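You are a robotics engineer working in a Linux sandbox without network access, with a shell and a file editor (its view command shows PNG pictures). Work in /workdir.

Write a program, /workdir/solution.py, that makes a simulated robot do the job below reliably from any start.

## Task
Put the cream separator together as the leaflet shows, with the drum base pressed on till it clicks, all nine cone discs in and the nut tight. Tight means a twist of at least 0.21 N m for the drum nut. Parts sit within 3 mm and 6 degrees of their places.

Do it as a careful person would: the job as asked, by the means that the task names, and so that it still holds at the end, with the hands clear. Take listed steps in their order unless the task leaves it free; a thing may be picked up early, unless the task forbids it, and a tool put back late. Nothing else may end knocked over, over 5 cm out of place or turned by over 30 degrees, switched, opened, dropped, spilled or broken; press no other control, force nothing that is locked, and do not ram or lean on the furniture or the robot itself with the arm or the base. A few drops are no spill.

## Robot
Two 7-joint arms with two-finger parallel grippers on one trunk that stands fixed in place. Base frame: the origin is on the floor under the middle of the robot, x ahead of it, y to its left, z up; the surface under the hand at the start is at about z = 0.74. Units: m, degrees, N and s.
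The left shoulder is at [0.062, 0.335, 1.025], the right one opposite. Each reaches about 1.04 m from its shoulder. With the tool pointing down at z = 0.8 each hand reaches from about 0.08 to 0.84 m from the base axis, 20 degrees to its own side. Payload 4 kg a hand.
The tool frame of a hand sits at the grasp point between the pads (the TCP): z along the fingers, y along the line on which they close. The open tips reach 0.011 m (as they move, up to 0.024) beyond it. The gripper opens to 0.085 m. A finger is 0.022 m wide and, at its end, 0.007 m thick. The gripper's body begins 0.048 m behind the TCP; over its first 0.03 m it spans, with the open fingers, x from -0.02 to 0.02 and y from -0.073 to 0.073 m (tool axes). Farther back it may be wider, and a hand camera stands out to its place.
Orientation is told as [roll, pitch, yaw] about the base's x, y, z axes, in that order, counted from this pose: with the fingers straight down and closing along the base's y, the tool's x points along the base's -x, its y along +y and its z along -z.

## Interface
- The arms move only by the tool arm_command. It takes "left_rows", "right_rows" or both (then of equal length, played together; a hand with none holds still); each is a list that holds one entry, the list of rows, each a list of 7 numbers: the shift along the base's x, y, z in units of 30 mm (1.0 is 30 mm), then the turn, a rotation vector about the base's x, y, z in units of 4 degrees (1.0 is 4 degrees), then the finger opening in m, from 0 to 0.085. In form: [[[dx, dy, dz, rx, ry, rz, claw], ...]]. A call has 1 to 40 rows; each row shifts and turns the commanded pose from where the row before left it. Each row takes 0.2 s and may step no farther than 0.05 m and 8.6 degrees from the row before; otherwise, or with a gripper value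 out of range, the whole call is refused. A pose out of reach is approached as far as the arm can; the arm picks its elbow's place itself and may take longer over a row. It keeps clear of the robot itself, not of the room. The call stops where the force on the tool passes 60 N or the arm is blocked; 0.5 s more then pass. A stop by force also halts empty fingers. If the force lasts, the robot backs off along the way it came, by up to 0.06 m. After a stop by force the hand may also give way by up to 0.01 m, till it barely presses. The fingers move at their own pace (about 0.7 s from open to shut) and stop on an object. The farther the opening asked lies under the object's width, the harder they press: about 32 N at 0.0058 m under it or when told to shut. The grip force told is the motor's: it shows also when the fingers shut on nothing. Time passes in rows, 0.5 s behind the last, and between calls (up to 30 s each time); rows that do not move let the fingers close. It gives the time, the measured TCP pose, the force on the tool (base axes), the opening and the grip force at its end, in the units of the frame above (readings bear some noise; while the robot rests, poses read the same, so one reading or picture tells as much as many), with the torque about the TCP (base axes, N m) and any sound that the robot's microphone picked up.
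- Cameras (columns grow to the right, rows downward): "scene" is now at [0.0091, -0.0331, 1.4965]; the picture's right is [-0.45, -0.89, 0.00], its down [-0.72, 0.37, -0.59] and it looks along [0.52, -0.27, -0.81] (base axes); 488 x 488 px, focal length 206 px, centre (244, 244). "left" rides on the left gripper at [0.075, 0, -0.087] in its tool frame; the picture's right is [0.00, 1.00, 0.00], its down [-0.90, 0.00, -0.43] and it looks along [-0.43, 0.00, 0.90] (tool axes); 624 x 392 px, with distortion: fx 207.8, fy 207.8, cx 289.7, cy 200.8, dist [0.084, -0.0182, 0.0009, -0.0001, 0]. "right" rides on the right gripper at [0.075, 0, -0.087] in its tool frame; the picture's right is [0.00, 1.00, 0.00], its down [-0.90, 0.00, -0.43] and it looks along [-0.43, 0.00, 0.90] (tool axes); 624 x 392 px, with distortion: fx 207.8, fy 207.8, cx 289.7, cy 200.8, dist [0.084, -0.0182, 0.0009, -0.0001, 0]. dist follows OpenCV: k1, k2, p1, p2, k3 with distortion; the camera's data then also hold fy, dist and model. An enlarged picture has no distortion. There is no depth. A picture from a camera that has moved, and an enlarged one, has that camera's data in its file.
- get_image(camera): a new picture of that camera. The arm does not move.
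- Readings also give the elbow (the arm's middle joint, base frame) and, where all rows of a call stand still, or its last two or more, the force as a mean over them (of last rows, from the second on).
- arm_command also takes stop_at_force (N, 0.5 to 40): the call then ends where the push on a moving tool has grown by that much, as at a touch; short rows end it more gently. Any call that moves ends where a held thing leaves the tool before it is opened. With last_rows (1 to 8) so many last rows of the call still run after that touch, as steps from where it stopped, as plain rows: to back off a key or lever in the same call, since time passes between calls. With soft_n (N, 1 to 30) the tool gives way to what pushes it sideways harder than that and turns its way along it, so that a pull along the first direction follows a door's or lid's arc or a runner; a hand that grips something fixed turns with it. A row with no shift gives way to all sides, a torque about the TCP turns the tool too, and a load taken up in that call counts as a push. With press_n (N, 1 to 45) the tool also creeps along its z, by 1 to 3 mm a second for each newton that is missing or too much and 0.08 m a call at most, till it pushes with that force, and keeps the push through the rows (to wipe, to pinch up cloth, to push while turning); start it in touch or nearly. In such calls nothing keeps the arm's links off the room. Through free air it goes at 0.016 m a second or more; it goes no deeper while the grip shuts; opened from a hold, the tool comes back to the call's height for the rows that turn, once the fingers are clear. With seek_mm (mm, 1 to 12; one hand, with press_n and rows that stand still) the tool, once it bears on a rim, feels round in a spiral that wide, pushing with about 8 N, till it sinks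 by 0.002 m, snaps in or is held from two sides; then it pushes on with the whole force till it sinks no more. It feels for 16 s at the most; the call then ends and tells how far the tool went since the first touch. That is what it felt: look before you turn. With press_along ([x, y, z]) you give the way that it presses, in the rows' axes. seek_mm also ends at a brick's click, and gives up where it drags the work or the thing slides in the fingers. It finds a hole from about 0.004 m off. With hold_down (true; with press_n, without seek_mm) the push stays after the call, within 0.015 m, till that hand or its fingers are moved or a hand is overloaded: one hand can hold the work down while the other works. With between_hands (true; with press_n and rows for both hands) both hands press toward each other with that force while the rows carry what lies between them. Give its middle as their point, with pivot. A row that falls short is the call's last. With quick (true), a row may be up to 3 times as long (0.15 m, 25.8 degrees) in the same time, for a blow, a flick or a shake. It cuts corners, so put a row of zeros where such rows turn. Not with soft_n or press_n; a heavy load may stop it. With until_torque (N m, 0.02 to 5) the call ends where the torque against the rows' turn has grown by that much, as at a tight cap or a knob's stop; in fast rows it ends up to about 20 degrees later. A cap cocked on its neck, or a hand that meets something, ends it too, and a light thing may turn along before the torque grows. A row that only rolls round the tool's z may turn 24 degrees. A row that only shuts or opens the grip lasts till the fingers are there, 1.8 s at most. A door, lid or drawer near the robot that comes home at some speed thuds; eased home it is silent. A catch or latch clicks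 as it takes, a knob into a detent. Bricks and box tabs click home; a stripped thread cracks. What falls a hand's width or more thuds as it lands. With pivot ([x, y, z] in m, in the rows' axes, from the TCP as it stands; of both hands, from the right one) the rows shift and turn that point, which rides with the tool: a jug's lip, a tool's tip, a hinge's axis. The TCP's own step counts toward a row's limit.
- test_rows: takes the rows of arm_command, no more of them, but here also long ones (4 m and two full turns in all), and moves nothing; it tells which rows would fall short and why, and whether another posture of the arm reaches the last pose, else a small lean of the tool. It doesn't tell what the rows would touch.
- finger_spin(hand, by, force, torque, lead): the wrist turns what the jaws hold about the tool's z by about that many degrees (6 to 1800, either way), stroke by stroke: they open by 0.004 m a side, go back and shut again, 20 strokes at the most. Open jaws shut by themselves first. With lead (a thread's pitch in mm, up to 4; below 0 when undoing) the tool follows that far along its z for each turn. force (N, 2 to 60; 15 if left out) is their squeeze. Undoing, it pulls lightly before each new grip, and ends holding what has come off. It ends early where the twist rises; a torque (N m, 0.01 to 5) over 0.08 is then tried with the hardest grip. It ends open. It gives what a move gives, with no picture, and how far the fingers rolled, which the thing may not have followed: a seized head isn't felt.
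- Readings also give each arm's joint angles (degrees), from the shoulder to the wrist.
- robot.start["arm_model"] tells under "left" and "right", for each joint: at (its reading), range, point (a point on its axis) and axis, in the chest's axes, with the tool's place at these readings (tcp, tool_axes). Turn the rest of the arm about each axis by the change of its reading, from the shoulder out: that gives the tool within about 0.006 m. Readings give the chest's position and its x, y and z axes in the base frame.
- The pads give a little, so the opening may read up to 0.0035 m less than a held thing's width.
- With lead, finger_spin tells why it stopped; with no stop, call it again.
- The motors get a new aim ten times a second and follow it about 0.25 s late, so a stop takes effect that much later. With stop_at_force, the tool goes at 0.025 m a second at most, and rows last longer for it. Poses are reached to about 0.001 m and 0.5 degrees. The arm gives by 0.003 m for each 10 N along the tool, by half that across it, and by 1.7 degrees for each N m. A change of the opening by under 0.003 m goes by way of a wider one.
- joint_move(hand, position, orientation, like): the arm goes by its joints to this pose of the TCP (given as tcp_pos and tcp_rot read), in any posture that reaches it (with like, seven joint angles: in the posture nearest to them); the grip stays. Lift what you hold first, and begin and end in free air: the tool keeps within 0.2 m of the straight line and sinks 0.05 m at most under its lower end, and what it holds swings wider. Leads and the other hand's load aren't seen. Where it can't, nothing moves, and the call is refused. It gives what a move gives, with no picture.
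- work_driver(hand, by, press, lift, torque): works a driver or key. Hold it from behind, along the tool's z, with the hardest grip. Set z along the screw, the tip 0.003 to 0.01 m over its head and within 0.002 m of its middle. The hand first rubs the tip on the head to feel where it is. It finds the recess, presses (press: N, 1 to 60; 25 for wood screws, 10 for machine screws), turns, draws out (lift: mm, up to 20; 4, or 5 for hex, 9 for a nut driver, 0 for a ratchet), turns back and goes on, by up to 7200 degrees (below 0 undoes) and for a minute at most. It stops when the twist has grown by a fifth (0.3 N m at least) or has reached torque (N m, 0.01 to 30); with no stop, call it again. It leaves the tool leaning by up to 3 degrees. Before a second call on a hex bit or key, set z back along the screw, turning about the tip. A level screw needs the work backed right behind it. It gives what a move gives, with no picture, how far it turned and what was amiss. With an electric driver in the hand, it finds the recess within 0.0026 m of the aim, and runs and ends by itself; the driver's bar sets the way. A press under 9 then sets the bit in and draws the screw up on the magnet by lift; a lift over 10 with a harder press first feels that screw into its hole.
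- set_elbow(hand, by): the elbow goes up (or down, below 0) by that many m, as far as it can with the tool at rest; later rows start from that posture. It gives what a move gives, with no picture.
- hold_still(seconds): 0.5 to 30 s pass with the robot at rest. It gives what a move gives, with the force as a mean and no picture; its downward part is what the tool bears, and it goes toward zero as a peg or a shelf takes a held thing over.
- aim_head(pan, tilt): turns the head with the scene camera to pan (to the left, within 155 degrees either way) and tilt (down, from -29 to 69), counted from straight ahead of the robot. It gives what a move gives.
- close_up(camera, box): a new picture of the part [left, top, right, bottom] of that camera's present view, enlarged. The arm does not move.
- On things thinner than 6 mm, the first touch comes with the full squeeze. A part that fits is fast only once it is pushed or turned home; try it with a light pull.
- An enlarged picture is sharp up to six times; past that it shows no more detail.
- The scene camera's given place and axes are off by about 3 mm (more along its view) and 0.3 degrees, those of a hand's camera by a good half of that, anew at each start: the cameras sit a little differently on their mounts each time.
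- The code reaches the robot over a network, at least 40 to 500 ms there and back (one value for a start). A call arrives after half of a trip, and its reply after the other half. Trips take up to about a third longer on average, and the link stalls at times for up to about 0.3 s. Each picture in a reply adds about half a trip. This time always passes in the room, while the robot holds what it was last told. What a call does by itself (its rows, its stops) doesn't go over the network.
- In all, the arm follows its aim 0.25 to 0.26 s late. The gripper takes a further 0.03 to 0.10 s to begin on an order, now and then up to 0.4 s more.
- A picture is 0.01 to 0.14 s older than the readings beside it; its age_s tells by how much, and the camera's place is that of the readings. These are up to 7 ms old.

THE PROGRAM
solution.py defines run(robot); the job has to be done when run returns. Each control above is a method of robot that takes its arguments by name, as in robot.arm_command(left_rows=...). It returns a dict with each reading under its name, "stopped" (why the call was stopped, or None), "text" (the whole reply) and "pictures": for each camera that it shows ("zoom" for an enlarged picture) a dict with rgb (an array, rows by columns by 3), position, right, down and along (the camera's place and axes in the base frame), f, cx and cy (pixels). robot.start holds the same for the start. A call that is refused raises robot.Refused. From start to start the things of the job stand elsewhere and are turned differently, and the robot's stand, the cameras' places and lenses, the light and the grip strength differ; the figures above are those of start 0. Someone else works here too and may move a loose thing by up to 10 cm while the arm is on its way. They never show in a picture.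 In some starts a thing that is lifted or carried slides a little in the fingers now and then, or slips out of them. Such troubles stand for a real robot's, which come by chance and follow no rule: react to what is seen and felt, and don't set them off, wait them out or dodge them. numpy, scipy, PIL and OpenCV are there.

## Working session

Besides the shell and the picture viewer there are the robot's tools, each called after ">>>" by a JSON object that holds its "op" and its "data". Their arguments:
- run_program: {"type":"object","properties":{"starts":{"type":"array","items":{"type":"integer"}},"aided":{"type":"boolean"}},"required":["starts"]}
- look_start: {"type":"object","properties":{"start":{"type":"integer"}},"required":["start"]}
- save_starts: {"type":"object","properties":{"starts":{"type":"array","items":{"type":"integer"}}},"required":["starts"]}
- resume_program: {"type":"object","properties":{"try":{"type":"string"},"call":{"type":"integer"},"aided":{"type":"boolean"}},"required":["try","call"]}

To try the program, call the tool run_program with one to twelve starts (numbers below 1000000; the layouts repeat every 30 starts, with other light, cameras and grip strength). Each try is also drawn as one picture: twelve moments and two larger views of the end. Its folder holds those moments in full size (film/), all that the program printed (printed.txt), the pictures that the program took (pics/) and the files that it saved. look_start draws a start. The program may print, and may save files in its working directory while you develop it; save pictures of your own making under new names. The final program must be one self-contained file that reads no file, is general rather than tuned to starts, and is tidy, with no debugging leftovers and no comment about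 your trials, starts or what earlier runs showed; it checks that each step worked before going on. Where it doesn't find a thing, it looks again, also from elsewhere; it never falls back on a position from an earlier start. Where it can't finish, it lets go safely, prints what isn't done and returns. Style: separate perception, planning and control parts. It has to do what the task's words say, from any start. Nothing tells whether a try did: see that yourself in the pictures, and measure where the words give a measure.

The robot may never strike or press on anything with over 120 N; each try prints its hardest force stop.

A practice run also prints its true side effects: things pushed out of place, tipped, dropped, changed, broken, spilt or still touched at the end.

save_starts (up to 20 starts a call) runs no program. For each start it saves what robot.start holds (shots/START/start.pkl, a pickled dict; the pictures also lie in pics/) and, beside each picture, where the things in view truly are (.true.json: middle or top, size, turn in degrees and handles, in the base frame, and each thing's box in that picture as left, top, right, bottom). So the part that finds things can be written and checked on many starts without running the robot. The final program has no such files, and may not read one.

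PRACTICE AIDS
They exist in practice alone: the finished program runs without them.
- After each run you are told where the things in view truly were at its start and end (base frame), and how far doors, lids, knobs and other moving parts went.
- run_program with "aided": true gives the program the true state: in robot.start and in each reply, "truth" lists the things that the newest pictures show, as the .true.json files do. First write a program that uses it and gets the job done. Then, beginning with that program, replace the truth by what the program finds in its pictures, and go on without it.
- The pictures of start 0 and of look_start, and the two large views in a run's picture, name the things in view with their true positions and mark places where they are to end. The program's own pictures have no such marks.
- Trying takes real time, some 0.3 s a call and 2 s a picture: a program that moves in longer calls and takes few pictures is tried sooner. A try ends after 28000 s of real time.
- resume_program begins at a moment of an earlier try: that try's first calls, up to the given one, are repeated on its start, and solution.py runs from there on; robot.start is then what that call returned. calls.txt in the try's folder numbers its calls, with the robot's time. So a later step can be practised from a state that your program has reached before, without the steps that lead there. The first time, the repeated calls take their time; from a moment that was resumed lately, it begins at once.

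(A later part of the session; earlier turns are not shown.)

```bash
cd /workdir/runs; n=$(grep -n 'checkpoint.*plug' 025_start18/log.txt | head -1 | cut -d: -f1); sed -n "$n,\$p" 025_start18/log.txt | grep -v 'settle\|set_fingers' | cut -c1-210 | sed -n '1,150p'
```

```text
== checkpoint 367 plug
368 988s avel>travel>go_round>command  r [ 523.3 -753.8  860.3] [   0    0 -120] F [0.2 0.5 0.4] w85.2 q [  1  58   0  69 103]  
   fit measure [369] plug (509.9,-696.3,754.8 t87.4 h13.9) step [-6.2 -2.6  0.3  6.3 -3.7  2.4] m0.58 s0.86
370 998s avel>travel>go_round>command  r [ 547.6 -753.9  847.3] [ -6   3 125] F [ 0.6  0.3 -0.3] w69.6 q [ 22  61 -26  66   3]  
   fit measure [371] plug (512.2,-698.6,756.9 t93.7 h76.1) step [ 2.3 -2.3  1.6  3.7  5.6 -1.4] m0.91 s0.87
372 1000s ere>take>grasp>glide>command  r [ 550.4 -758.7  825.8] [ -4  -4 124] F [-0.2 -0.6  0.8] w43.0 q [ 23  48 -25  77  -2]  
373 1003s here>take>grasp>feel>command  r [ 551.  -759.9  774.5] [ -4  -4 124] F [-0.1 -0.1  0.2] w43.0 q [ 22  50 -26  72  -1] {'stop_at_force': 5.0} 
377 1008s here>take>grasp>feel>command  r [ 551.3 -759.1  769. ] [ -4  -4 124] F [-1.  -0.5  0.2] w43.0 q [ 22  50 -26  71  -1] {'stop_at_force': 2.5} stopped in row 7 (right hand): TOUCH; 
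379 1018s avel>travel>go_round>command  r [ 457.6 -523.9  816. ] [  0  -3 -60] F [-0.8  0.6  0.7] w34.4 q [-18 107  20  38 126]  
   fit measure_load [380] plug (492.8,-587.1,801.0 t93.2 h-32.8) step [-1.3 -0.9 -0.5  0.5 -1.6 -0.1] m0.88 s0.78
381 1019s where>put_down>glide>command  r [ 460.  -523.4  816.5] [ -1  -2 -60] F [ 0.3 -0.2 -1. ] w34.4 q [-18 106  21  40 126]  
382 1021s >put_down>lower>feel>command  r [ 459.2 -523.4  795.8] [ -2  -2 -60] F [ 0.9  2.1 -0.3] w34.4 q [-16 106  22  37 124] {'stop_at_force': 4.0} 
383 1023s >put_down>lower>feel>command  r [ 459.  -523.   774.6] [ -2  -2 -60] F [-1.  -0.1 -0.5] w34.4 q [-15 107  23  34 123] {'stop_at_force': 4.0} 
385 1026s n>release>rise>glide>command  r [ 459.6 -523.3  827.8] [ -2  -2 -60] F [-0.7 -0.3 -0.3] w43.9 q [-17 105  19  42 127]  
386 1035s park>travel>go_round>command  r [ 370.1 -661.1 1149.5] [   0    0 -130] F [0.6 0.5 0.7] w43.9 q [-6 63  2 97 95]  
387 1036s park>travel>go_round>command  r [ 371.7 -659.9 1150.2] [   0    0 -130] F [ 0.1 -0.3  0.3] w43.9 q [-6 63  2 97 95]  
388 1049s avel>travel>go_round>command  l [ 458.5 -453.9 1036.3] [  0  45 121] F [0.2 0.3 0.1] w70.7 q [ -9  36  16  44 -11]  
389 1054s avel>travel>go_round>command  l [ 452.5 -515.7  844.6] [  0  48 120] F [0.2 0.4 0.4] w70.7 q [ -4  33  17  26 -18]  
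   fit measure [390] plug (493.9,-585.5,756.7 t92.8 h-93.5) step [-0.2  0.6 -2.2 -1.2  1.6  0.3] m0.95 s0.80
391 1055s new>take>grasp>glide>command  l [ 453.  -513.4  827.1] [  3  48 123] F [ 0.5 -0.3 -0.1] w42.8 q [ -5  35  16  23 -17]  
392 1058s anew>take>grasp>feel>command  l [ 451.7 -513.3  776.6] [  3  48 122] F [-0.5 -0.3 -0.3] w42.8 q [ -3  35  16  20 -19] {'stop_at_force': 5.0} 
396 1063s anew>take>grasp>feel>command  l [ 452.  -513.   771.7] [  3  48 122] F [1.4 0.1 1.4] w42.8 q [ -3  35  16  19 -19] {'stop_at_force': 2.5} stopped in row 6 (left hand): TOUCH; 
398 1072s avel>travel>go_round>command  l [ 451.5 -511.1 1046.6] [  3  48 122] F [0.1 0.3 0. ] w33.9 q [-7  2 11 59 -8]  left hand out of reach, approached as far as the arm can: row 20 (row 20: joint 4 at its 
!! Setback: the left arm did not get there: out of reach.
== checkpoint 398 plug
399 1074s avel>travel>go_round>command  l [ 450.6 -509.6 1056.7] [  3  48 122] F [-0.6  0.2  0.3] w33.9 q [-7  1 11 60 -8]  left hand out of reach, approached as far as the arm can: row 2 (row 2: joint 4 at its
!! Setback: the left arm did not get there: out of reach.
== checkpoint 399 plug
400 1080s avel>travel>go_round>command  l [ 455.  -514.7  817.1] [  3  48 122] F [ 0.1 -0.8  1.2] w33.9 q [ -2  35  12  22 -15]  
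   fit measure_load [401] plug (496.8,-588.0,800.8 t93.5 h-80.3) step [ 0.7 -0.6 -2.  -0.1 -0.8  0.2] m0.94 s0.88
402 1081s _back>put_down>glide>command  l [ 452.  -511.4  821.3] [  4  48 123] F [-0.8  0.3  0.2] w33.9 q [ -3  36  12  23 -15]  
403 1082s >put_down>lower>feel>command  l [ 452.1 -512.4  799.2] [  4  48 123] F [ 0.4 -0.2  0.9] w33.9 q [ -2  35  12  21 -15] {'stop_at_force': 4.0} 
404 1086s >put_down>lower>feel>command  l [ 451.7 -512.6  772.8] [  4  48 123] F [ 0.7 -0.4  0.7] w33.9 q [ -2  35  12  19 -16] {'stop_at_force': 4.0} stopped in row 14 (left hand): TOUCH; 
406 1089s n>release>rise>glide>command  l [ 451.1 -511.4  829.4] [  4  48 123] F [-0.3  0.1 -0.3] w42.8 q [ -3  36  12  23 -15]  
408 1097s avel>travel>go_round>command  l [ 475.8 -194.9 1081.2] [  0  30 105] F [-0.3 -1.  -0.3] w85.0 q [-24  64   1  57  25]  
   fit locate_on_stack [409] plug (497.7,-275.4,930.6 t3.0 h-176.9) step [-0.1 -0.3 -1.3 -2.1 -2.1  0.2] m0.13 s0.54
410 1103s avel>travel>go_round>command  l [ 379.9 -181.3 1019.3] [   0   45 -165] F [-0.3 -0.1  0.2] w85.0 q [ 29  68  27  72 -95]  
   fit locate_on_stack [409, 411] plug (499.9,-274.3,929.7 t3.7 h-178.0) step [ 2.   0.7 -2.3  1.8 -3.3 -0.8] m0.19 s0.67
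412 1112s avel>travel>go_round>command  l [ 474.2 -125.4 1020.2] [ 0  1 45] F [-0.6  0.6  0.7] w85.0 q [-20  42  13  92  81]  
413 1115s avel>travel>go_round>command  l [ 475.7 -125.1 1021.7] [ 0 45 45] F [ 0.5 -0.2 -0.6] w85.0 q [-37  45 -14  90  96]  
414 1116s ee>travel>travel>raise_elbow set_elbow l [ 474.8 -125.2 1021.7] [ 0 45 45] F [0.4 0.4 0. ] w85.0 q [-21  45 -27  92 102] {'by': 0.016976063200528187} 
   fit locate_on_stack [409, 411, 415] plug (500.1,-275.3,929.9 t3.7 h-177.8) step [ 2.2 -0.2 -2.1  0.1 -3.7 -0.7] m0.17 s0.66
   fit locate_on_stack [409, 411, 415] plug (497.8,-274.1,932.4 t3.2 h179.6) step [-0.1  1.   0.4 -1.2 -3.  -3.3] m0.18 s0.71
   fit locate_on_stack [409, 411, 415] plug (498.5,-275.1,939.2 t4.3 h178.4) step [ 0.7 -0.  -2.8  1.5 -4.  -4.4] m0.12 s0.75
   fit locate_on_stack [409, 411, 415] plug (496.8,-272.4,955.8 t2.3 h-175.3) step [-1.   2.6 -1.2  2.3 -0.1  1.8] m0.10 s0.83
   fit locate_on_stack [409, 411, 415] plug (497.6,-272.7,946.4 t4.9 h-177.2) step [-0.2  2.4 -1.6 -2.2  4.3 -0. ] m0.13 s0.83
   fit locate_on_stack [409, 411, 415] plug (497.5,-273.8,932.7 t3.1 h-179.8) step [-0.2  0.3  0.3  0.2  0.1  0.6] m0.16 s0.71
416 1124s avel>travel>go_round>command  l [ 576.8 -129.  1114.4] [  0  30 120] F [ 0.5 -0.5 -0.1] w85.0 q [  3  56 -15  64  28]  
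418 1128s avel>travel>go_round>command  l [ 380.  -243.9 1131.6] [  0  45 165] F [0.2 0.5 0.4] w85.0 q [ 48  67  10  58 -55]  
419 1130s ee>travel>travel>raise_elbow set_elbow l [ 380.7 -243.9 1131.2] [  0  45 165] F [ 0.4  0.  -0.7] w85.0 q [ 30  66  24  60 -64] {'by': 0.017632235921960046} 
421 1136s avel>travel>go_round>command  l [ 427.5 -112.3 1089. ] [ 0 45 60] F [0.9 0.  0.1] w85.0 q [-53  68 -11  71  79]  
422 1138s ee>travel>travel>raise_elbow set_elbow l [ 427.4 -112.5 1089.2] [ 0 45 60] F [ 0.1 -0.7 -0.3] w85.0 q [-26  68 -31  76  92] {'by': 0.036282076965394025} 
   fit make_out [409, 411, 415, 417, 420, 423] plug (497.1,-274.1,933.5 t3.7 h178.5) step [-0.5 -0.3  0.8 -1.5  0.4 -1.8] m0.17 s0.72
424 1146s avel>travel>go_round>command  l [ 406.3 -484.5  806. ] [  0  45 135] F [-0.1 -0.4  0.2] w85.0 q [ 42  44 -25  29 -24]  
425 1147s ee>travel>travel>raise_elbow set_elbow l [ 406.4 -484.6  806.5] [  0  45 135] F [-0.2  0.   0.7] w85.0 q [ 31  43  -8  27 -33] {'by': 0.01923804531606106} 
   fit measure [426] plug (493.0,-585.1,755.9 t93.1 h-87.2) step [-0.2  0.8  0.1  0.2 -0.4 -0.6] m0.84 s0.85
427 1167s park>travel>go_round>command  l [ 299.7  153.9 1074.4] [  0  22 132] F [0.4 0.  0.1] w85.0 q [ 31 120  14  58  -5]  
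428 1172s park>travel>go_round>command  l [ 368.8  659.7 1149.3] [  0   0 130] F [0.5 0.6 0. ] w85.0 q [ 88  66  44 110  62]  
429 1177s avel>unwind>go_round>command  l [ 228.7  720.5 1153.8] [   0    0 -114] F [ 0.2 -0.3  0.1] w85.0 q [116  70  21  99 -16]  
430 1184s ne_up>use>park>travel>unwind joint_move l [ 228.3  720.3 1155.1] [   0    0 -113] F [-0.1  0.3 -0.3] w85.0 q [ 4 68 -1 96  1] {'position': [0.2283243561412738, 0.7204531138904544, 1.1548], 'orientatio
431 1190s park>travel>go_round>command  l [ 370.   659.6 1150.3] [  0   0 130] F [ 0.2 -0.8 -0.2] w85.0 q [-21  63   7  97  91]  
432 1198s avel>travel>go_round>command  r [ 455.2 -517.9  844.2] [ -2 -18 -60] F [-0.1  0.1 -0.6] w70.0 q [-10 118  41  28  99]  
   fit measure [433] plug (492.5,-585.3,756.0 t93.0 h-61.9) step [-0.5 -0.2 -1.9  0.8 -1.2  0.2] m0.88 s0.84
434 1199s ere>take>grasp>glide>command  r [ 454.4 -518.9  829.4] [  0 -18 -60] F [ 0.3 -0.5 -0.1] w42.7 q [ -8 120  44  23  96]  
435 1202s here>take>grasp>feel>command  r [ 454.9 -519.8  777.6] [  0 -18 -60] F [-0.9  0.   1.1] w42.7 q [  3 122  53  13  86] {'stop_at_force': 5.0} 
438 1206s here>take>grasp>feel>command  r [ 455.2 -519.6  772.4] [  0 -18 -60] F [ 0.4 -0.5  0.2] w42.7 q [  5 123  53  12  85] {'stop_at_force': 2.5} stopped in row 5 (right hand): TOUCH; 
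440 1217s avel>travel>go_round>command  r [ 334.5 -245.   826.5] [   0  -18 -120] F [-0.2  0.7  0.1] w34.0 q [ -9 120  19  47  16]  
441 1218s avel>travel>go_round>command  r [ 334.3 -243.9  811.1] [   0  -18 -120] F [-0.5 -0.6  0.6] w34.0 q [ -9 121  20  45  15]  
   fit measure_load [442] plug (294.9,-309.8,793.5 t92.7 h-124.2) step [-1.  -0.7 -0.7 -0.2  0.3 -0.5] m0.86 s0.76
443 1219s where>put_down>glide>command  r [ 335.3 -244.1  812.2] [   0  -18 -120] F [ 0.6  0.  -0.4] w34.0 q [ -9 121  20  45  15]  
444 1221s >put_down>lower>feel>command  r [ 333.9 -244.6  790.2] [   0  -18 -119] F [-0.2  0.1  0.4] w34.0 q [ -8 122  22  41  13] {'stop_at_force': 4.0} 
447 1226s >put_down>lower>feel>command  r [ 334.1 -244.5  765.9] [   0  -18 -119] F [0.1 1.1 0.9] w34.0 q [ -6 123  23  37  11] {'stop_at_force': 4.0} stopped in row 13 (right hand): TOUCH; 
449 1229s n>release>rise>glide>command  r [ 335.  -243.5  828.9] [   0  -18 -120] F [-0.3  0.5  0.3] w42.9 q [-10 120  19  48  16]  
450 1238s park>travel>go_round>command  r [ 421.8 -558.4 1150.6] [   0   -5 -127] F [ 0.3 -0.2  0.9] w42.9 q [ 7 69  3 96 84]  
451 1240s park>travel>go_round>command  r [ 369.6 -659.2 1150.1] [   0    0 -130] F [-0.2 -0.6  0.5] w42.9 q [ 12  64  -4  97 100]  
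452 1249s avel>travel>go_round>command  l [ 331.  -248.8 1033.7] [   0   -3 -120] F [-0.1  0.3  0. ] w70.2 q [ -18   32   12   97 -129]  
453 1252s avel>travel>go_round>command  l [ 330.8 -248.   833.5] [   0   -3 -120] F [ 0.2 -0.4  0.8] w70.2 q [ -20   59   16   65 -133]  
   fit measure [454] plug (296.8,-310.3,747.8 t93.2 h-128.9) step [ 1.2  0.7 -0.6 -0.1  0.7  0. ] m0.93 s0.84
455 1254s new>take>grasp>glide>command  l [ 333.3 -248.2  818.9] [   0   -3 -120] F [ 0.7  0.7 -0.2] w43.3 q [ -20   59   15   64 -132]  
456 1256s anew>take>grasp>feel>command  l [ 332.8 -248.3  768.4] [   0   -3 -120] F [ 0.  -0.1 -0.5] w43.3 q [ -19   61   16   59 -132] {'stop_at_force': 5.0} 
457 1258s anew>take>grasp>feel>command  l [ 333.2 -249.1  762.9] [   0   -3 -120] F [-0.5 -0.6  0.3] w42.9 q [ -18   61   16   58 -132] {'stop_at_force': 2.5} stopped in row 7 (left hand): TOUCH; 
459 1266s avel>travel>go_round>command  l [ 356.1 -253.   833. ] [   0   46 -150] F [0.4 0.  0.7] w34.5 q [   1   34   41   92 -117]  left hand out of reach, approached as far as the arm can: row 23 (row 23: th
460 1270s avel>travel>go_round>command  l [ 333.6 -249.6  833.3] [   0   -3 -120] F [ 0.8 -0.3 -0.5] w34.5 q [ -19   58   14   67 -132]  
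!! Setback: the left arm did not get there: out of reach.
== checkpoint 460 plug
461 1274s avel>travel>go_round>command  l [ 355.4 -253.4  842.2] [  -1   46 -151] F [-0.3  0.8  0. ] w34.5 q [   0   33   42   93 -116]  left hand out of reach, approached as far as the arm can: row 18 (row 18:
462 1278s avel>travel>go_round>command  l [ 334.1 -249.5  843.5] [   0   -2 -120] F [ 0.  0. -1.] w34.5 q [ -19   57   15   68 -131]  
!! Setback: the left arm did not get there: out of reach.
== checkpoint 462 plug
463 1280s avel>travel>go_round>command  l [ 334.1 -249.3  809.5] [   0   -4 -120] F [ 0.8  0.7 -0.1] w34.5 q [ -19   59   14   63 -132]  
   fit measure_load [464] plug (296.8,-311.3,793.7 t93.5 h-129.8) step [-0.6 -0.7 -1.7 -0.2  0.1 -1.2] m0.90 s0.83
465 1281s _back>put_down>glide>command  l [ 333.2 -248.   811.3] [   0   -3 -119] F [-0.3 -0.2 -0.3] w34.5 q [ -18   60   14   62 -133]  
466 1283s >put_down>lower>feel>command  l [ 333.4 -248.1  790.7] [   0   -3 -119] F [-0.7  0.2 -0.4] w34.5 q [ -18   61   14   60 -133] {'stop_at_force': 4.0} 
469 1288s >put_down>lower>feel>command  l [ 333.3 -247.5  764.1] [   0   -3 -119] F [-0.4  1.1 -0.2] w34.0 q [ -18   62   16   58 -134] {'stop_at_force': 4.0} stopped in row 14 (left hand): TOUCH; 
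471 1291s n>release>rise>glide>command  l [ 332.9 -246.8  827.7] [   0   -3 -119] F [ 0.5 -1.1  0. ] w43.1 q [ -19   59   14   65 -133]  
473 1301s avel>travel>go_round>command  l [ 439.1 -217.2 1080.6] [  0  30 135] F [-0.2  0.5  0.6] w85.3 q [-34  69  34  57 -32]  
474 1302s avel>travel>go_round>command  l [ 439.  -217.4 1080.1] [  0  30 135] F [ 0.3 -0.1  0. ] w85.3 q [-34  69  34  57 -33]  
   fit locate_on_stack [475] plug (500.9,-273.7,931.6 t2.8 h178.1) step [ 3.   1.3 -0.4  0.3 -2.8 -4.7] m0.20 s0.56
476 1309s avel>travel>go_round>command  l [ 383.6 -228.3 1081.8] [   0  -15 -120] F [0.4 0.  0.4] w85.3 q [ -20   32    2   94 -121]  
   fit locate_on_stack [475, 477] plug (498.4,-274.3,930.3 t0.9 h-178.9) step [ 0.6  0.8 -1.7  0.9 -0.3 -1.8] m0.14 s0.67
478 1319s avel>travel>go_round>command  l [ 449.4 -160.8 1081.6] [  0 -15  30] F [ 0.4 -0.1 -0.5] w85.3 q [-50  25  56 111  85]  
479 1320s avel>travel>go_round>command  l [ 450.5 -161.2 1083. ] [  0 -15  30] F [-0.1 -0.2 -0.7] w85.3 q [-50  26  56 110  85]  
480 1321s ee>travel>travel>raise_elbow set_elbow l [ 450.3 -161.3 1082.7] [  0 -15  30] F [-0.2 -0.2  0.4] w85.3 q [-36  26  45 108  87] {'by': 0.015969682956965926} 
   fit locate_on_stack [475, 477, 481] plug (498.7,-274.5,929.0 t1.5 h-177.5) step [ 0.9  0.5 -3.   1.5 -0.4 -0.4] m0.13 s0.66
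   fit locate_on_stack [475, 477, 481] plug (497.1,-274.0,928.9 t5.9 h179.3) step [-0.7  1.  -3.1  5.8  0.8 -3.6] m0.13 s0.67
   fit locate_on_stack [475, 477, 481] plug (494.2,-271.0,940.9 t9.3 h-178.4) step [-3.6  4.1 -1.1  4.3  8.2 -1.6] m0.10 s0.77
   fit locate_on_stack [475, 477, 481] plug (488.3,-266.2,956.9 t15.5 h177.5) step [-9.5  8.9 -0.1  9.7 12.1 -6.4] m0.14 s0.87
   fit locate_on_stack [475, 477, 481] plug (504.9,-270.8,952.1 t7.7 h-178.6) step [ 7.1  4.2  4.1  5.9 -5.  -1.3] m0.09 s0.82
   fit locate_on_stack [475, 477, 481] plug (488.3,-266.2,956.9 t15.3 h177.4) step [ 0.  -0.   0.  -0.1 -0.2 -0.1] m0.15 s0.87
482 1330s avel>travel>go_round>command  l [ 577.3 -128.7 1116.7] [  0  30 120] F [ 0.1 -0.2 -0.6] w85.3 q [-34  54  13  64  13]  
484 1335s avel>travel>go_round>command  l [ 375.8 -276.1 1130.7] [   0   45 -180] F [-0.7  0.2  0. ] w85.3 q [ 17  40  31  84 -75]  
486 1341s avel>travel>go_round>command  l [ 427.  -113.1 1090.9] [ 0 45 60] F [-0.1 -0.7 -0.9] w85.3 q [-73  67   8  70  66]  
487 1344s ee>travel>travel>raise_elbow set_elbow l [ 426.5 -113.3 1090.4] [ 0 45 60] F [ 0.5 -0.5  0.3] w85.3 q [-23  68 -33  77  93] {'by': 0.0804865820458399} 
   fit make_out [475, 477, 481, 483, 485, 488] plug (492.7,-266.1,956.6 t14.4 h174.0) step [ 4.4  0.  -0.3  2.3 -4.6 -3.8] m0.12 s0.85
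489 1354s avel>travel>go_round>command  l [ 332.9 -251.8 1006.5] [   0  -28 -133] F [ 0.4  0.7 -0.2] w70.3 q [ 11  54 -35  81 -91]  
490 1359s avel>travel>go_round>command  l [ 325.1 -263.4  836. ] [   0  -33 -120] F [1.2 0.6 0.5] w70.3 q [  6  79 -50  49 -78]  
   fit measure [491] plug (297.0,-310.9,748.1 t93.4 h-122.4) step [-0.5 -0.5  0.1 -0.2 -0.1  0.1] m0.94 s0.83
492 1360s tch>take>grasp>glide>command  l [ 325.3 -262.8  823.3] [   0  -33 -119] F [-0.1 -0.3  0.5] w22.1 q [  6  80 -51  48 -77]  
493 1363s etch>take>grasp>feel>command  l [ 324.8 -263.8  768.7] [   0  -33 -119] F [0.7 0.3 0.1] w22.1 q [  3  80 -54  43 -72] {'stop_at_force': 5.0} 
495 1376s avel>travel>go_round>command  l [ 369.3 -266.2  958.3] [   0   55 -174] F [-0.1  1.  -0.2] w10.1 q [ -11   60   65   81 -114]  
496 1381s avel>travel>go_round>command  l [ 475.  -276.4 1069.2] [   0   57 -176] F [-0.1 -0.2  0.3] w10.1 q [-11  45  66  81 -93]  
   fit measure_load [497] plug (495.4,-274.9,1015.2 t2.9 h4.4) step [ 1.3 -0.9  0.5 -0.   0.  -0.1] m0.81 s0.61
   fit measure_load [497] plug (495.4,-275.0,1015.1 t3.0 h4.4) step [ 1.3 -1.   0.5 -0.1  0.1 -0.1] m0.82 s0.60
   fit follow_stack [497] bowl (498.3,-275.5,921.9 t0.0 h-177.1) step [ 0.5 -0.4 -0.1  0.  -0.   0. ] m0.77 s0.48
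498 1382s t>insert>stage>glide>command  l [ 475.3 -276.5 1067.1] [   0   60 -177] F [-0.2 -0.2  0. ] w10.1 q [-10  50  69  78 -97]  
499 1385s nt>insert>lower>feel>command  l [ 475.3 -276.8 1004. ] [   0   60 -177] F [ 0.3  0.1 -0.2] w10.1 q [  -8   56   70   74 -105] {'stop_at_force': 4.0} 
500 1387s nt>insert>lower>feel>command  l [ 475.6 -276.8  990.2] [   0   60 -177] F [-0.1  0.  -0.8] w10.1 q [  -8   57   71   74 -106] {'stop_at_force': 4.0} 
   fit measure_load [501] plug (499.5,-275.5,937.7 t0.8 h2.9) step [ 0.7  0.4  0.4  0.4 -0.6  0.1] m0.79 s0.60
   fit measure_load [501] plug (499.6,-276.4,937.7 t0.8 h2.4) step [ 0.7 -0.5  0.4 -0.3 -0.6 -0.3] m0.82 s0.57
503 1390s t>release>rise>glide>command  l [ 475.4 -276.4 1062.2] [   0   60 -177] F [0.2 0.3 0.4] w19.0 q [ -8  51  68  78 -97]  
   fit locate_on_stack [505] plug (497.8,-272.9,932.1 t3.5 h-175.5) step [-0.6  2.6  0.1  3.3  1.2  1.6] m0.20 s0.71
506 1396s avel>travel>go_round>command  l [ 426.2 -234.8 1081.3] [  0  30 150] F [ 0.  -0.4  0.9] w85.0 q [-34  62  43  68 -53]  
   fit locate_on_stack [505, 507] plug (499.2,-273.5,933.4 t1.6 h-175.6) step [ 0.8  2.   1.4  1.4 -0.7  1.6] m0.18 s0.67
508 1404s avel>travel>go_round>command  l [ 385.3 -229.4 1082.2] [   0  -15 -120] F [ 0.2 -0.2  0.1] w85.0 q [ -27   31    7   95 -122]  
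   fit locate_on_stack [505, 507, 509] plug (499.2,-273.5,931.7 t1.4 h-177.4) step [ 0.9  2.  -0.3  1.4  0.  -0.3] m0.16 s0.69
510 1413s avel>travel>go_round>command  l [ 449.3 -160.6 1081. ] [  0 -15  30] F [-0.3  0.7  0.2] w85.0 q [-52  26  57 110  84]  
511 1414s avel>travel>go_round>command  l [ 451.  -162.4 1081.7] [  0 -15  30] F [0.6 0.4 0.5] w85.0 q [-51  24  58 111  86]  
   fit locate_on_stack [505, 507, 509, 512] plug (498.4,-273.6,931.1 t0.5 h-176.9) step [ 0.1  1.8 -0.8  0.4  0.2  0.2] m0.17 s0.72
   fit locate_on_stack [505, 507, 509, 512] plug (499.3,-273.1,931.8 t4.4 h-176.1) step [ 1.   2.3 -0.2  2.2 -3.8  1.1] m0.17 s0.70
   fit locate_on_stack [505, 507, 509, 512] plug (495.1,-271.4,933.9 t6.8 h179.2) step [-3.3  4.  -8.   6.5  2.1 -3.8] m0.18 s0.72
   fit locate_on_stack [505, 507, 509, 512] plug (498.6,-275.9,960.4 t2.6 h179.9) step [ 0.3 -0.4  3.5 -2.2  1.5 -2.9] m0.10 s0.82
   fit locate_on_stack [505, 507, 509, 512] plug (499.3,-270.2,951.6 t5.6 h-173.5) step [ 1.   5.3  3.6  5.6 -0.2  3.7] m0.12 s0.82
   fit locate_on_stack [505, 507, 509, 512] plug (494.6,-271.2,934.3 t6.8 h179.1) step [-0.4  0.2  0.4  0.  -0.1 -0.1] m0.16 s0.72
513 1423s avel>travel>go_round>command  l [ 576.9 -131.1 1115.9] [  0  30 120] F [0.  0.1 0.2] w85.0 q [-55  54  32  67   4]  
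514 1425s ee>travel>travel>raise_elbow set_elbow l [ 576.9 -131.4 1116. ] [  0  30 120] F [0.2 0.6 0. ] w85.0 q [-19  54   1  64  19] {'by': 0.03425620731602521} 
516 1430s avel>travel>go_round>command  l [ 377.5 -276.  1131.7] [  0  45 180] F [-0.3 -0.2  0.4] w85.0 q [ 31  39  20  83 -71]  
518 1436s avel>travel>go_round>command  l [ 427.6 -112.9 1089.2] [ 0 45 60] F [-0.3  0.9  0. ] w85.0 q [-60  68  -5  70  76]  
519 1438s ee>travel>travel>raise_elbow set_elbow l [ 427.3 -113.1 1089.5] [ 0 45 60] F [0.3 0.3 0. ] w85.0 q [-25  68 -32  76  92] {'by': 0.0484113883402074} 
   fit make_out [505, 507, 509, 512, 515, 517, 520] plug (498.3,-273.2,931.5 t1.8 h179.3) step [ 3.6 -2.  -2.8 -4.7 -1.9  0.4] m0.16 s0.72
   fit make_out [505, 507, 509, 512, 515, 517, 520] plug (543.7,-282.5,906.4 t92.0 h-45.5) step [0. 0. 0. 0. 0. 0.] m0.00 s0.00
```

```bash
cd /workdir/dev; ls; wc -l src/*; ls /workdir/runs | tail -30
```

```text
ba.py
ba1.py
ba2.py
ba3.py
ba4.py
build.py
dbg.py
drops.py
e1.py
e2.py
e3.py
e4.py
e5.py
ed.py
fl.sh
h2.py
hooks.py
hough.py
kin.py
lg.sh
lib0.py
m2.py
m3.py
m4.py
m5.py
mix.py
mont.py
mv.py
nonut.py
sep.py
src
survey_test.py
t.py
t10.py
t11.py
t12.py
t13.py
t14.py
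t15.py
t16.py
t17.py
t18.py
t19.py
t2.py
t20.py
t21.py
t22.py
t23.py
t3.py
t4.py
t5.py
t6.py
t7.py
t8.py
t9.py
tools.py
u1.py
x1.py
x2.py
x3.py
x4.py
z1.py
   254 src/10_geometry.py
   139 src/20_kit.py
   211 src/30_perception.py
   308 src/32_search.py
   549 src/40_planning.py
   263 src/50_control.py
   730 src/60_job.py
  2454 total
022_start12
022_start13
023_start14
023_start15
023_start16
023_start17
024_start18
024_start19
024_start30
024_start31
024_start32
024_start33
024_start34
024_start35
024_start36
024_start37
024_start42
024_start43
025_start18
025_start30
025_start33
025_start42
025_start61
025_start62
025_start64
025_start65
025_start66
025_start67
025_start73
025_start79
```

```bash
cd /workdir/dev; cat src/10_geometry.py src/20_kit.py
```

```text
"""Puts the cream separator together as its leaflet shows.

Every part is found with the hand cameras by fitting its edges, looked at again just before it is
taken, measured once more in the fingers, set on the stack under force watch and checked in its seat.

Lengths are in mm and angles in degrees. A hand's frame has its origin at the TCP, y along the line
on which the fingers close and z up along the hand; its camera sits on the -x side.

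Sections: geometry, the kit, perception, planning, control, the job.
"""
from contextlib import suppress
from copy import copy
from dataclasses import dataclass, replace
from functools import cached_property, lru_cache
from itertools import chain, islice, product

import cv2
import numpy as np
from scipy import ndimage
from scipy.spatial.transform import Rotation

# ======================================================================================================
# Geometry
# ======================================================================================================

UP = np.array([0.0, 0.0, 1.0])
ALL_ROUND = np.arange(0, 360, 15)


def unit(vectors):
    return vectors / (np.linalg.norm(vectors, axis=-1, keepdims=True) + 1e-12)


def wrapped(angle):
    return (angle + 180.0) % 360.0 - 180.0


def angle_between(one, other):
    return np.degrees(np.arccos(np.clip((unit(one) * unit(other)).sum(-1), -1, 1)))


def bearing(vector):
    return np.degrees(np.arctan2(vector[1], vector[0]))


def turned(roll=0.0, pitch=0.0, yaw=0.0):
    return Rotation.from_euler('xyz', [roll, pitch, yaw], degrees=True).as_matrix()


class Pose:
    """A place `p` and a turn `R`, or a batch of them. `pose @ other` chains poses or carries points."""

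    def __init__(self, p=(0, 0, 0), R=None):
        self.p = np.array(p, float)
        self.R = np.eye(3) if R is None else np.array(R, float)

    def __matmul__(self, other):
        if isinstance(other, Pose):
            return Pose(self.p + (self.R @ other.p[..., None])[..., 0], self.R @ other.R)
        return np.asarray(other) @ self.R.T + self.p

    def __getitem__(self, index):
        return Pose(self.p[index], self.R[index])

    @property
    def inverse(self):
        return Pose(-self.p @ self.R, self.R.T)

    @property
    def axis(self):
        return self.R[..., 2]

    @property
    def tilt(self):
        return angle_between(self.axis, UP)

    @property
    def heading(self):
        return bearing(self.R[:, 0])

    def shifted(self, shift):
        return Pose(self.p + shift, self.R)

    def stepped(self, step, pivot=None):
        """The pose after a shift step[:3] and a turn step[3:] about the pivot, both in base axes."""
        pivot = self.p if pivot is None else pivot
        turn = Rotation.from_rotvec(step[3:], degrees=True).as_matrix()
        return Pose(pivot + step[:3] + turn @ (self.p - pivot), turn @ self.R)

    def step_to(self, other):
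        return np.r_[other.p - self.p, Rotation.from_matrix(other.R @ self.R.T).as_rotvec(degrees=True)]

    def aligned(self, axis, pivot=None):
        """The pose after the smallest turn that brings its z along the axis."""
        return self.stepped(np.r_[0, 0, 0, unit(np.cross(self.axis, axis)) * angle_between(self.axis, axis)], pivot)

    def raised(self, height):
        """The pose moved along its own z."""
        return self.shifted(height * self.axis)

    def spun(self, angles):
        """The pose turned about its own z; a batch for several angles."""
        return self @ yawed(angles)

    def upright(self):
        return Pose(self.p, turned(yaw=self.heading))


def batch(poses):
    return Pose([pose.p for pose in poses], [pose.R for pose in poses])


def yawed(angles, place=(0, 0, 0)):
    turns = Rotation.from_rotvec(np.multiply.outer(angles, UP), degrees=True).as_matrix()
    return Pose(np.broadcast_to(place, turns.shape[:-1]), turns)


def round_points(radius, height, count):
    angle = np.arange(count) * 2 * np.pi / count
    return np.stack([radius * np.cos(angle), radius * np.sin(angle), np.full(count, float(height))], 1)


def line_points(start, end, gap):
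    start, end = np.array(start, float), np.array(end, float)
    return np.linspace(start, end, int(np.ceil(np.linalg.norm(end - start) / gap)) + 1)


@dataclass(eq=False)
class Shape:
    """A solid made of an outline (r, z) turned about z and of blocks (low corner, high corner).

    What a camera sees of it: circles (r, z), others from below, the flanks of turned walls ((r, z), (r, z))
    and straight edges (start, end); its colour shows on the circles (r, z) of its faces.
    Blocks and edges may be rounded.
    """
    name: str
    colour: str = 'plain'
    outline: tuple = ()
    blocks: tuple = ()
    circles: tuple = ()
    below: tuple = ()
    walls: tuple = ()
    edges: tuple = ()
    faces: tuple = ()
    rounding: float = 0.0

    GRID = 0.25
    BORDER = 30.0

    @cached_property
    def _section(self):
        """Signed distance to the outline, as a table over z and r."""
        corners = np.array(self.outline, float)
        low = np.array([-corners[:, 0].max() - self.BORDER, corners[:, 1].min() - self.BORDER])
        columns, rows = np.ceil((corners.max(0) + self.BORDER - low) / self.GRID).astype(int)
        solid = np.zeros((rows, columns), np.uint8)
        for side in (1, -1):
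            cv2.fillPoly(solid, [np.round((corners * (side, 1) - low) / self.GRID).astype(np.int32)], 1)
        table = ndimage.distance_transform_edt(1 - solid) - ndimage.distance_transform_edt(solid) * solid + solid
        return table.astype(np.float32) * self.GRID, low

    def distance(self, points):
        """Signed distance of points, given in the shape's frame, from its surface."""
        nearest = np.full(points.shape[:-1], np.inf)
        if self.outline:
            table, low = self._section
            column = (np.hypot(points[..., 0], points[..., 1]) - low[0]) / self.GRID + 0.5
            row = (points[..., 2] - low[1]) / self.GRID + 0.5
            i, j = np.clip(row, 0, table.shape[0] - 1), np.minimum(column, table.shape[1] - 1)
            nearest = table[i.astype(int), j.astype(int)] + np.hypot(row - i, column - j) * self.GRID
        for low, high in self.blocks:
            beyond = np.maximum(low - points, points - high) + self.rounding
            nearest = np.minimum(nearest, np.linalg.norm(np.maximum(beyond, 0), axis=-1)
                                 + np.minimum(beyond.max(-1), 0) - self.rounding)
        return nearest

    @lru_cache(maxsize=None)
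    def skin(self, gap=8.0):
        """Points all over the surface."""
        points = []
        for start, end in zip(self.outline, self.outline[1:] + self.outline[:1]):
            points += [round_points(r, z, int(2 * np.pi * r / gap) + 1) for r, z in line_points(start, end, gap)[1:]]
        for low, high in self.blocks:
            grid = np.array(list(product(*[line_points(a, b, gap) for a, b in zip(low, high)])))
            points.append(grid[(np.isclose(grid, low) | np.isclose(grid, high)).any(1)])
        return np.concatenate(points)

    @cached_property
    def ball(self):
        """Middle and radius of a ball that holds the shape."""
        corners = np.concatenate([round_points(r, z, 16) for r, z in self.outline]
                                 + [list(product(*zip(low, high))) for low, high in self.blocks])
        middle = (corners.min(0) + corners.max(0)) / 2
        return middle, np.linalg.norm(corners - middle, axis=1).max()

    @cached_property
    def face_points(self):
        return np.concatenate([round_points(radius, height, 16) for radius, height in self.faces])

    def contour(self, eye):
        """Points, and the directions there, of the lines that may show from the eye."""
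        gap = np.clip(self.ball[1] / 18, 1.2, 8.0)
        points, directions = [], []
        elevation = unit(eye - self.ball[0])[2] if self.below else 1.0
        for radius, height in dict.fromkeys(self.circles * int(elevation > -0.25) + self.below * int(elevation < 0.25)):
            ring = round_points(radius, height, int(np.clip(2 * np.pi * radius / gap, 20, 96)))
            points.append(ring)
            directions.append(np.cross(UP, ring) / radius)
        lines = [np.add((start, end), side * unit(np.cross(eye - start, eye - end)))
                 for (start, end), side in product(self.edges, {self.rounding, -self.rounding})]
        lines = [line for line in lines if not self.rounding or self.distance(line).max() > -0.01]
        for (r0, z0), (r1, z1) in self.walls:
            cosine = (r0 + (r1 - r0) / (z1 - z0) * (eye[2] - z0)) / np.hypot(eye[0], eye[1])
            for side in (1, -1) if abs(cosine) < 0.97 else ():
                around = turned(yaw=bearing(eye) + side * np.degrees(np.arccos(cosine)))
                lines.append((around @ (r0, 0, z0), around @ (r1, 0, z1)))
        for start, end in lines:
            along = line_points(start, end, gap * 0.6)
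            points.append((along[1:] + along[:-1]) / 2)
            directions.append(unit(np.diff(along, axis=0)))
        return np.concatenate(points), np.concatenate(directions)


@dataclass(eq=False)
class Thing:
    shape: Shape
    pose: Pose
    attempts: int = 0  # how often it has been gone for

    @property
    def middle(self):
        return self.pose @ self.shape.ball[0]

    @property
    def radius(self):
        return self.shape.ball[1]

    def skin(self, gap=8.0):
        return self.pose @ self.shape.skin(gap)

    def distance(self, points):
        return self.shape.distance(self.pose.inverse @ points)


def clearance(points, things, enough=30.0):
    """The least distance between the points and the things, up to `enough`."""
    least = enough
    for thing in things:
        near = points[np.linalg.norm(points - thing.middle, axis=-1) < thing.radius + least]
        if len(near):
            least = min(least, thing.distance(near).min())
    return least


# ======================================================================================================
# The kit. A part's frame has its origin in the middle of its underside and x toward its label or snout.
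# ======================================================================================================

TABLE_HEIGHT = 740.0
MAT_THICKNESS = 8.0


def block_edges(low, high, inset=0.0):
    corners = sorted(set(product(*zip(np.add(low, inset), np.subtract(high, inset)))))
    return tuple((a, b) for a, b in product(corners, corners) if a < b and np.count_nonzero(np.subtract(a, b)) == 1)


def spout(name, colour):
    return Shape(
        name, colour,
        outline=((41.4, 0), (50.3, 0), (51.3, 5.6), (55.45, 5.6), (55.45, 32), (51.9, 31), (51.9, 9), (44.5, 9),
                 (44.5, 18), (41.4, 18)),
        blocks=(((54, -9, 6), (79, 9, 16.5)), ((79, -9, 3), (103.5, 9, 13.5))),
        circles=((55.45, 31.95), (51.9, 30.9), (44.5, 18), (41.35, 18)),
        below=((55.45, 5.6), (50.3, 0), (41.4, 0)),
        edges=(((59, -8.1, 20.3), (102.6, -8.1, 13.3)), ((59, 8.1, 20.3), (102.6, 8.1, 13.3))),
        faces=((53.7, 31.5), (48.2, 20), (42.9, 18)))


PLATE = ((59, -23.1, 12.2), (68.6, 23.1, 42))
LABEL = Shape('label', blocks=(PLATE,), edges=block_edges(*PLATE))
HOUSING = Shape(
    'separator base',
    outline=((0, 0), (67.75, 0), (67.75, 8.4), (62.4, 45.5), (55.4, 56), (55.4, 109), (51.9, 108), (51.9, 56),
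             (10.6, 56), (10.6, 61), (5.3, 61), (5.3, 70), (2.45, 77.5), (0, 77.5)),
    blocks=(PLATE,),
    circles=((55.4, 109), (51.9, 107.9), (10.6, 60.7), (51.9, 56), (55.35, 56), (67.75, 8.4), (2.45, 77.5)),
    faces=((53.6, 108.5), (25, 56)))
DRUM = Shape(
    'drum base',
    outline=((5.6, 0), (38.8, 0), (38.8, 12.9), (36.4, 12.9), (36.4, 4.9), (29.1, 4.9), (14.7, 18), (13.75, 21.6),
             (8, 21.6), (8, 92.3), (6, 95.9), (3.9, 95.9), (3.9, 19), (5.6, 17)),
    circles=((38.8, 12.9), (36.4, 12.9), (29.1, 4.9), (13.75, 21.6), (6, 95.9), (3.9, 95.9)),
    below=((38.8, 0), (5.6, 0), (38.8, 12.9)),
    walls=(((8, 25), (8, 80)),),
    faces=((20, 13), (32, 9)))
RING = Shape(
    'sealing ring', 'dark',
    outline=((29.85, 0), (34.9, 0), (34.9, 3.5), (29.85, 3.5)),
    circles=((34.9, 3.5), (29.85, 3.5), (29.85, 0.1), (34.9, 0.1)),
    faces=((32.4, 3.5),))
DISC = Shape(
    'cone disc',
    outline=((27.5, 0), (28.95, 0), (28.95, 1.9), (14, 13), (8.4, 13), (9.6, 9.2), (14, 9.2), (14, 11)),
    circles=((28.95, 1.85), (14, 12.9), (8.4, 12.95)), below=((28.95, 0), (14, 9.2), (9.6, 9.2), (8.4, 12.95)),
    faces=((11.2, 13), (21, 7.8)))
TOP_DISC = Shape(
    'top disc', 'red',
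    outline=((27.5, 0), (28.95, 0), (28.95, 1.8), (14, 13), (14, 27.5), (8.4, 27.5), (8.4, 9.2), (14, 9.2), (14, 11)),
    circles=((28.95, 1.75), (14, 27.45), (8.4, 27.45)), below=((28.95, 0), (14, 9.2), (9.6, 9.2)),
    walls=(((14, 14), (14, 27)),),
    faces=((11.2, 27.5), (21, 7.8)))
HOOD = Shape(
    'drum hood',
    outline=((32, 0), (34.45, 0), (34.45, 46), (19, 61.2), (19, 73.1), (8.6, 73.1), (8.6, 69), (16.3, 69),
             (16.3, 60), (32, 44.5)),
    circles=((34.45, 46), (19, 73.1), (8.6, 73.1), (19, 61.2), (34.45, 0)),
    below=((34.45, 0), (32, 0), (34.45, 46)), walls=(((34.45, 2), (34.45, 45)),),
    faces=((13.8, 73.1), (25.5, 55)))
NUT = Shape(
    'drum nut', 'brass',
    outline=((8.5, 0), (16, 0), (16, 12.1), (8.5, 12.1)),
    circles=((15, 12.1), (8.5, 12.1)), below=((15, 0), (8.5, 0)),
    faces=((12, 12.1),))
MILK_SPOUT = spout('milk spout', 'blue')
CREAM_SPOUT = spout('cream spout', 'yellow')
CHAMBER = Shape(
    'float chamber',
    outline=((0, 6), (48, 6), (48, 0), (50.5, 0), (51.5, 6), (55.4, 6), (55.4, 10), (34.4, 10), (34.4, 36),
             (31, 35), (31, 10), (0, 10)),
    circles=((55.4, 9.9), (34.4, 35.95), (30.95, 34.85), (55.4, 6), (34.4, 10), (31.1, 9.8), (3.85, 10)),
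    below=((55.4, 6), (50.5, 0), (48, 0)),
    faces=((45, 10), (18, 10)))
FLOAT = Shape(
    'float', 'orange',
    outline=((0, 0), (28.9, 0), (28.9, 10), (7, 12.3), (7, 22), (5.5, 23.7), (0, 23.7)),
    circles=((28.9, 10), (7, 12.3), (28.85, 2.9), (5.5, 23.7)), below=((28.9, 0), (28.9, 10)),
    faces=((18, 11), (3, 23.7)))
BOWL = Shape(
    'bowl',
    outline=((5.1, 10), (35.2, 10), (35.2, 0), (39.3, 0), (39.3, 10), (66.4, 25.5), (75, 44), (75, 71), (72.85, 71),
             (72.85, 44), (64.65, 26.9), (40, 13), (10.4, 13), (10.4, 22.5), (7.3, 25), (5.1, 22.5)),
    circles=((75, 71.05), (72.85, 71.05), (40, 12.9), (64.65, 26.9), (7.2, 25.1)),
    below=((75, 71.05), (39.3, 0), (35.2, 0), (66.4, 25.5), (5.1, 10)),
    faces=((25, 13), (51, 20)))
HANDLE = ((-5, -17, 65), (5, 17, 83))
PLUG = Shape(
    'plug', 'green',
    outline=((0, 0), (3.4, 0), (5, 3.5), (5, 15), (8, 15), (8, 19), (5, 22), (5, 66), (0, 66)),
    blocks=(HANDLE,), circles=((3.4, 0), (8, 15), (8, 19)),
    walls=(((3.4, 0), (5, 3.5)), ((5, 3.5), (5, 14.3)), ((8, 15), (8, 19)), ((5, 22), (5, 65))),
    edges=block_edges(*HANDLE, 3), rounding=3.0,
    faces=((1, 8), (1, 30), (1, 50), (3, 73)))
SOCKET = Shape(
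    'socket', 'teal',
    outline=((5.5, 0), (10.5, 0), (10.5, 16), (5.5, 16)), circles=((10.5, 16), (5.5, 16)),
    faces=((8, 16),))
LEAFLET = Shape('leaflet', blocks=(((0, -215, 0), (10, 215, 305)),), edges=block_edges((0, -210, 0), (0, 210, 300)))
LEAFLET_LEAN = 30.0
TABLE = Shape('table', blocks=(((100, -1200, -30), (1300, 800, 0)),))
PEG = Shape('peg', outline=((0, -18), (13, -18), (13, 11), (7, 11), (7, 18), (0, 18)))
RAILS = Shape('rails', blocks=(((-38, 17, -10), (38, 23, 0)), ((-38, -23, -10), (38, -17, 0)),
                               ((17, -38, -10), (23, 38, 0)), ((-23, -38, -10), (-17, 38, 0))))

# The parts in the leaflet's order.
ORDER = (DRUM, RING, *[DISC] * 9, TOP_DISC, HOOD, NUT, MILK_SPOUT, CREAM_SPOUT, CHAMBER, FLOAT, BOWL, PLUG)
REVERSIBLE = {RING: 3.5, NUT: 12.1}  # parts that are the same either way up, and their heights
SPOUTS = (MILK_SPOUT, CREAM_SPOUT)
SNOUT = tuple(product((70, 80, 90, 98), (-6, 0, 6), (13,)))  # points that show by their colour which way a spout faces
RAISED = {DISC: 25.1, TOP_DISC: 25.1, RING: 17.0}  # parts that wait on pegs or rails, so high over the table


def tip_reach(opening):
    """How far the finger tips stand beyond the TCP."""
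    return np.sqrt(57.3 ** 2 - (opening / 2 - 5.5) ** 2) - 32.7


@lru_cache(maxsize=None)
def fingers(opening):
    half, tip = opening / 2, -tip_reach(opening)
    blocks = []
    for wide, thick, low, high in ((11, 7, 0, 42), (7.5, 12.5, 6, 42), (14, 32, 42, 60)):
        blocks.append(((-wide, half, tip + low), (wide, half + thick, tip + high)))
        blocks.append(((-wide, -half - thick, tip + low), (wide, -half, tip + high)))
    return Shape('fingers', blocks=tuple(blocks))


PALM = Shape(
    'palm', outline=((0, 90), (39, 90), (39, 140), (47, 140), (47, 340), (0, 340)),
    blocks=(((-20, -73, 48), (20, 73, 98)), ((-100, -25, 81), (-66, 25, 125)), ((-75, -45, 120), (-40, 45, 160)),
            ((30, -15, 80), (55, 15, 130))))
```

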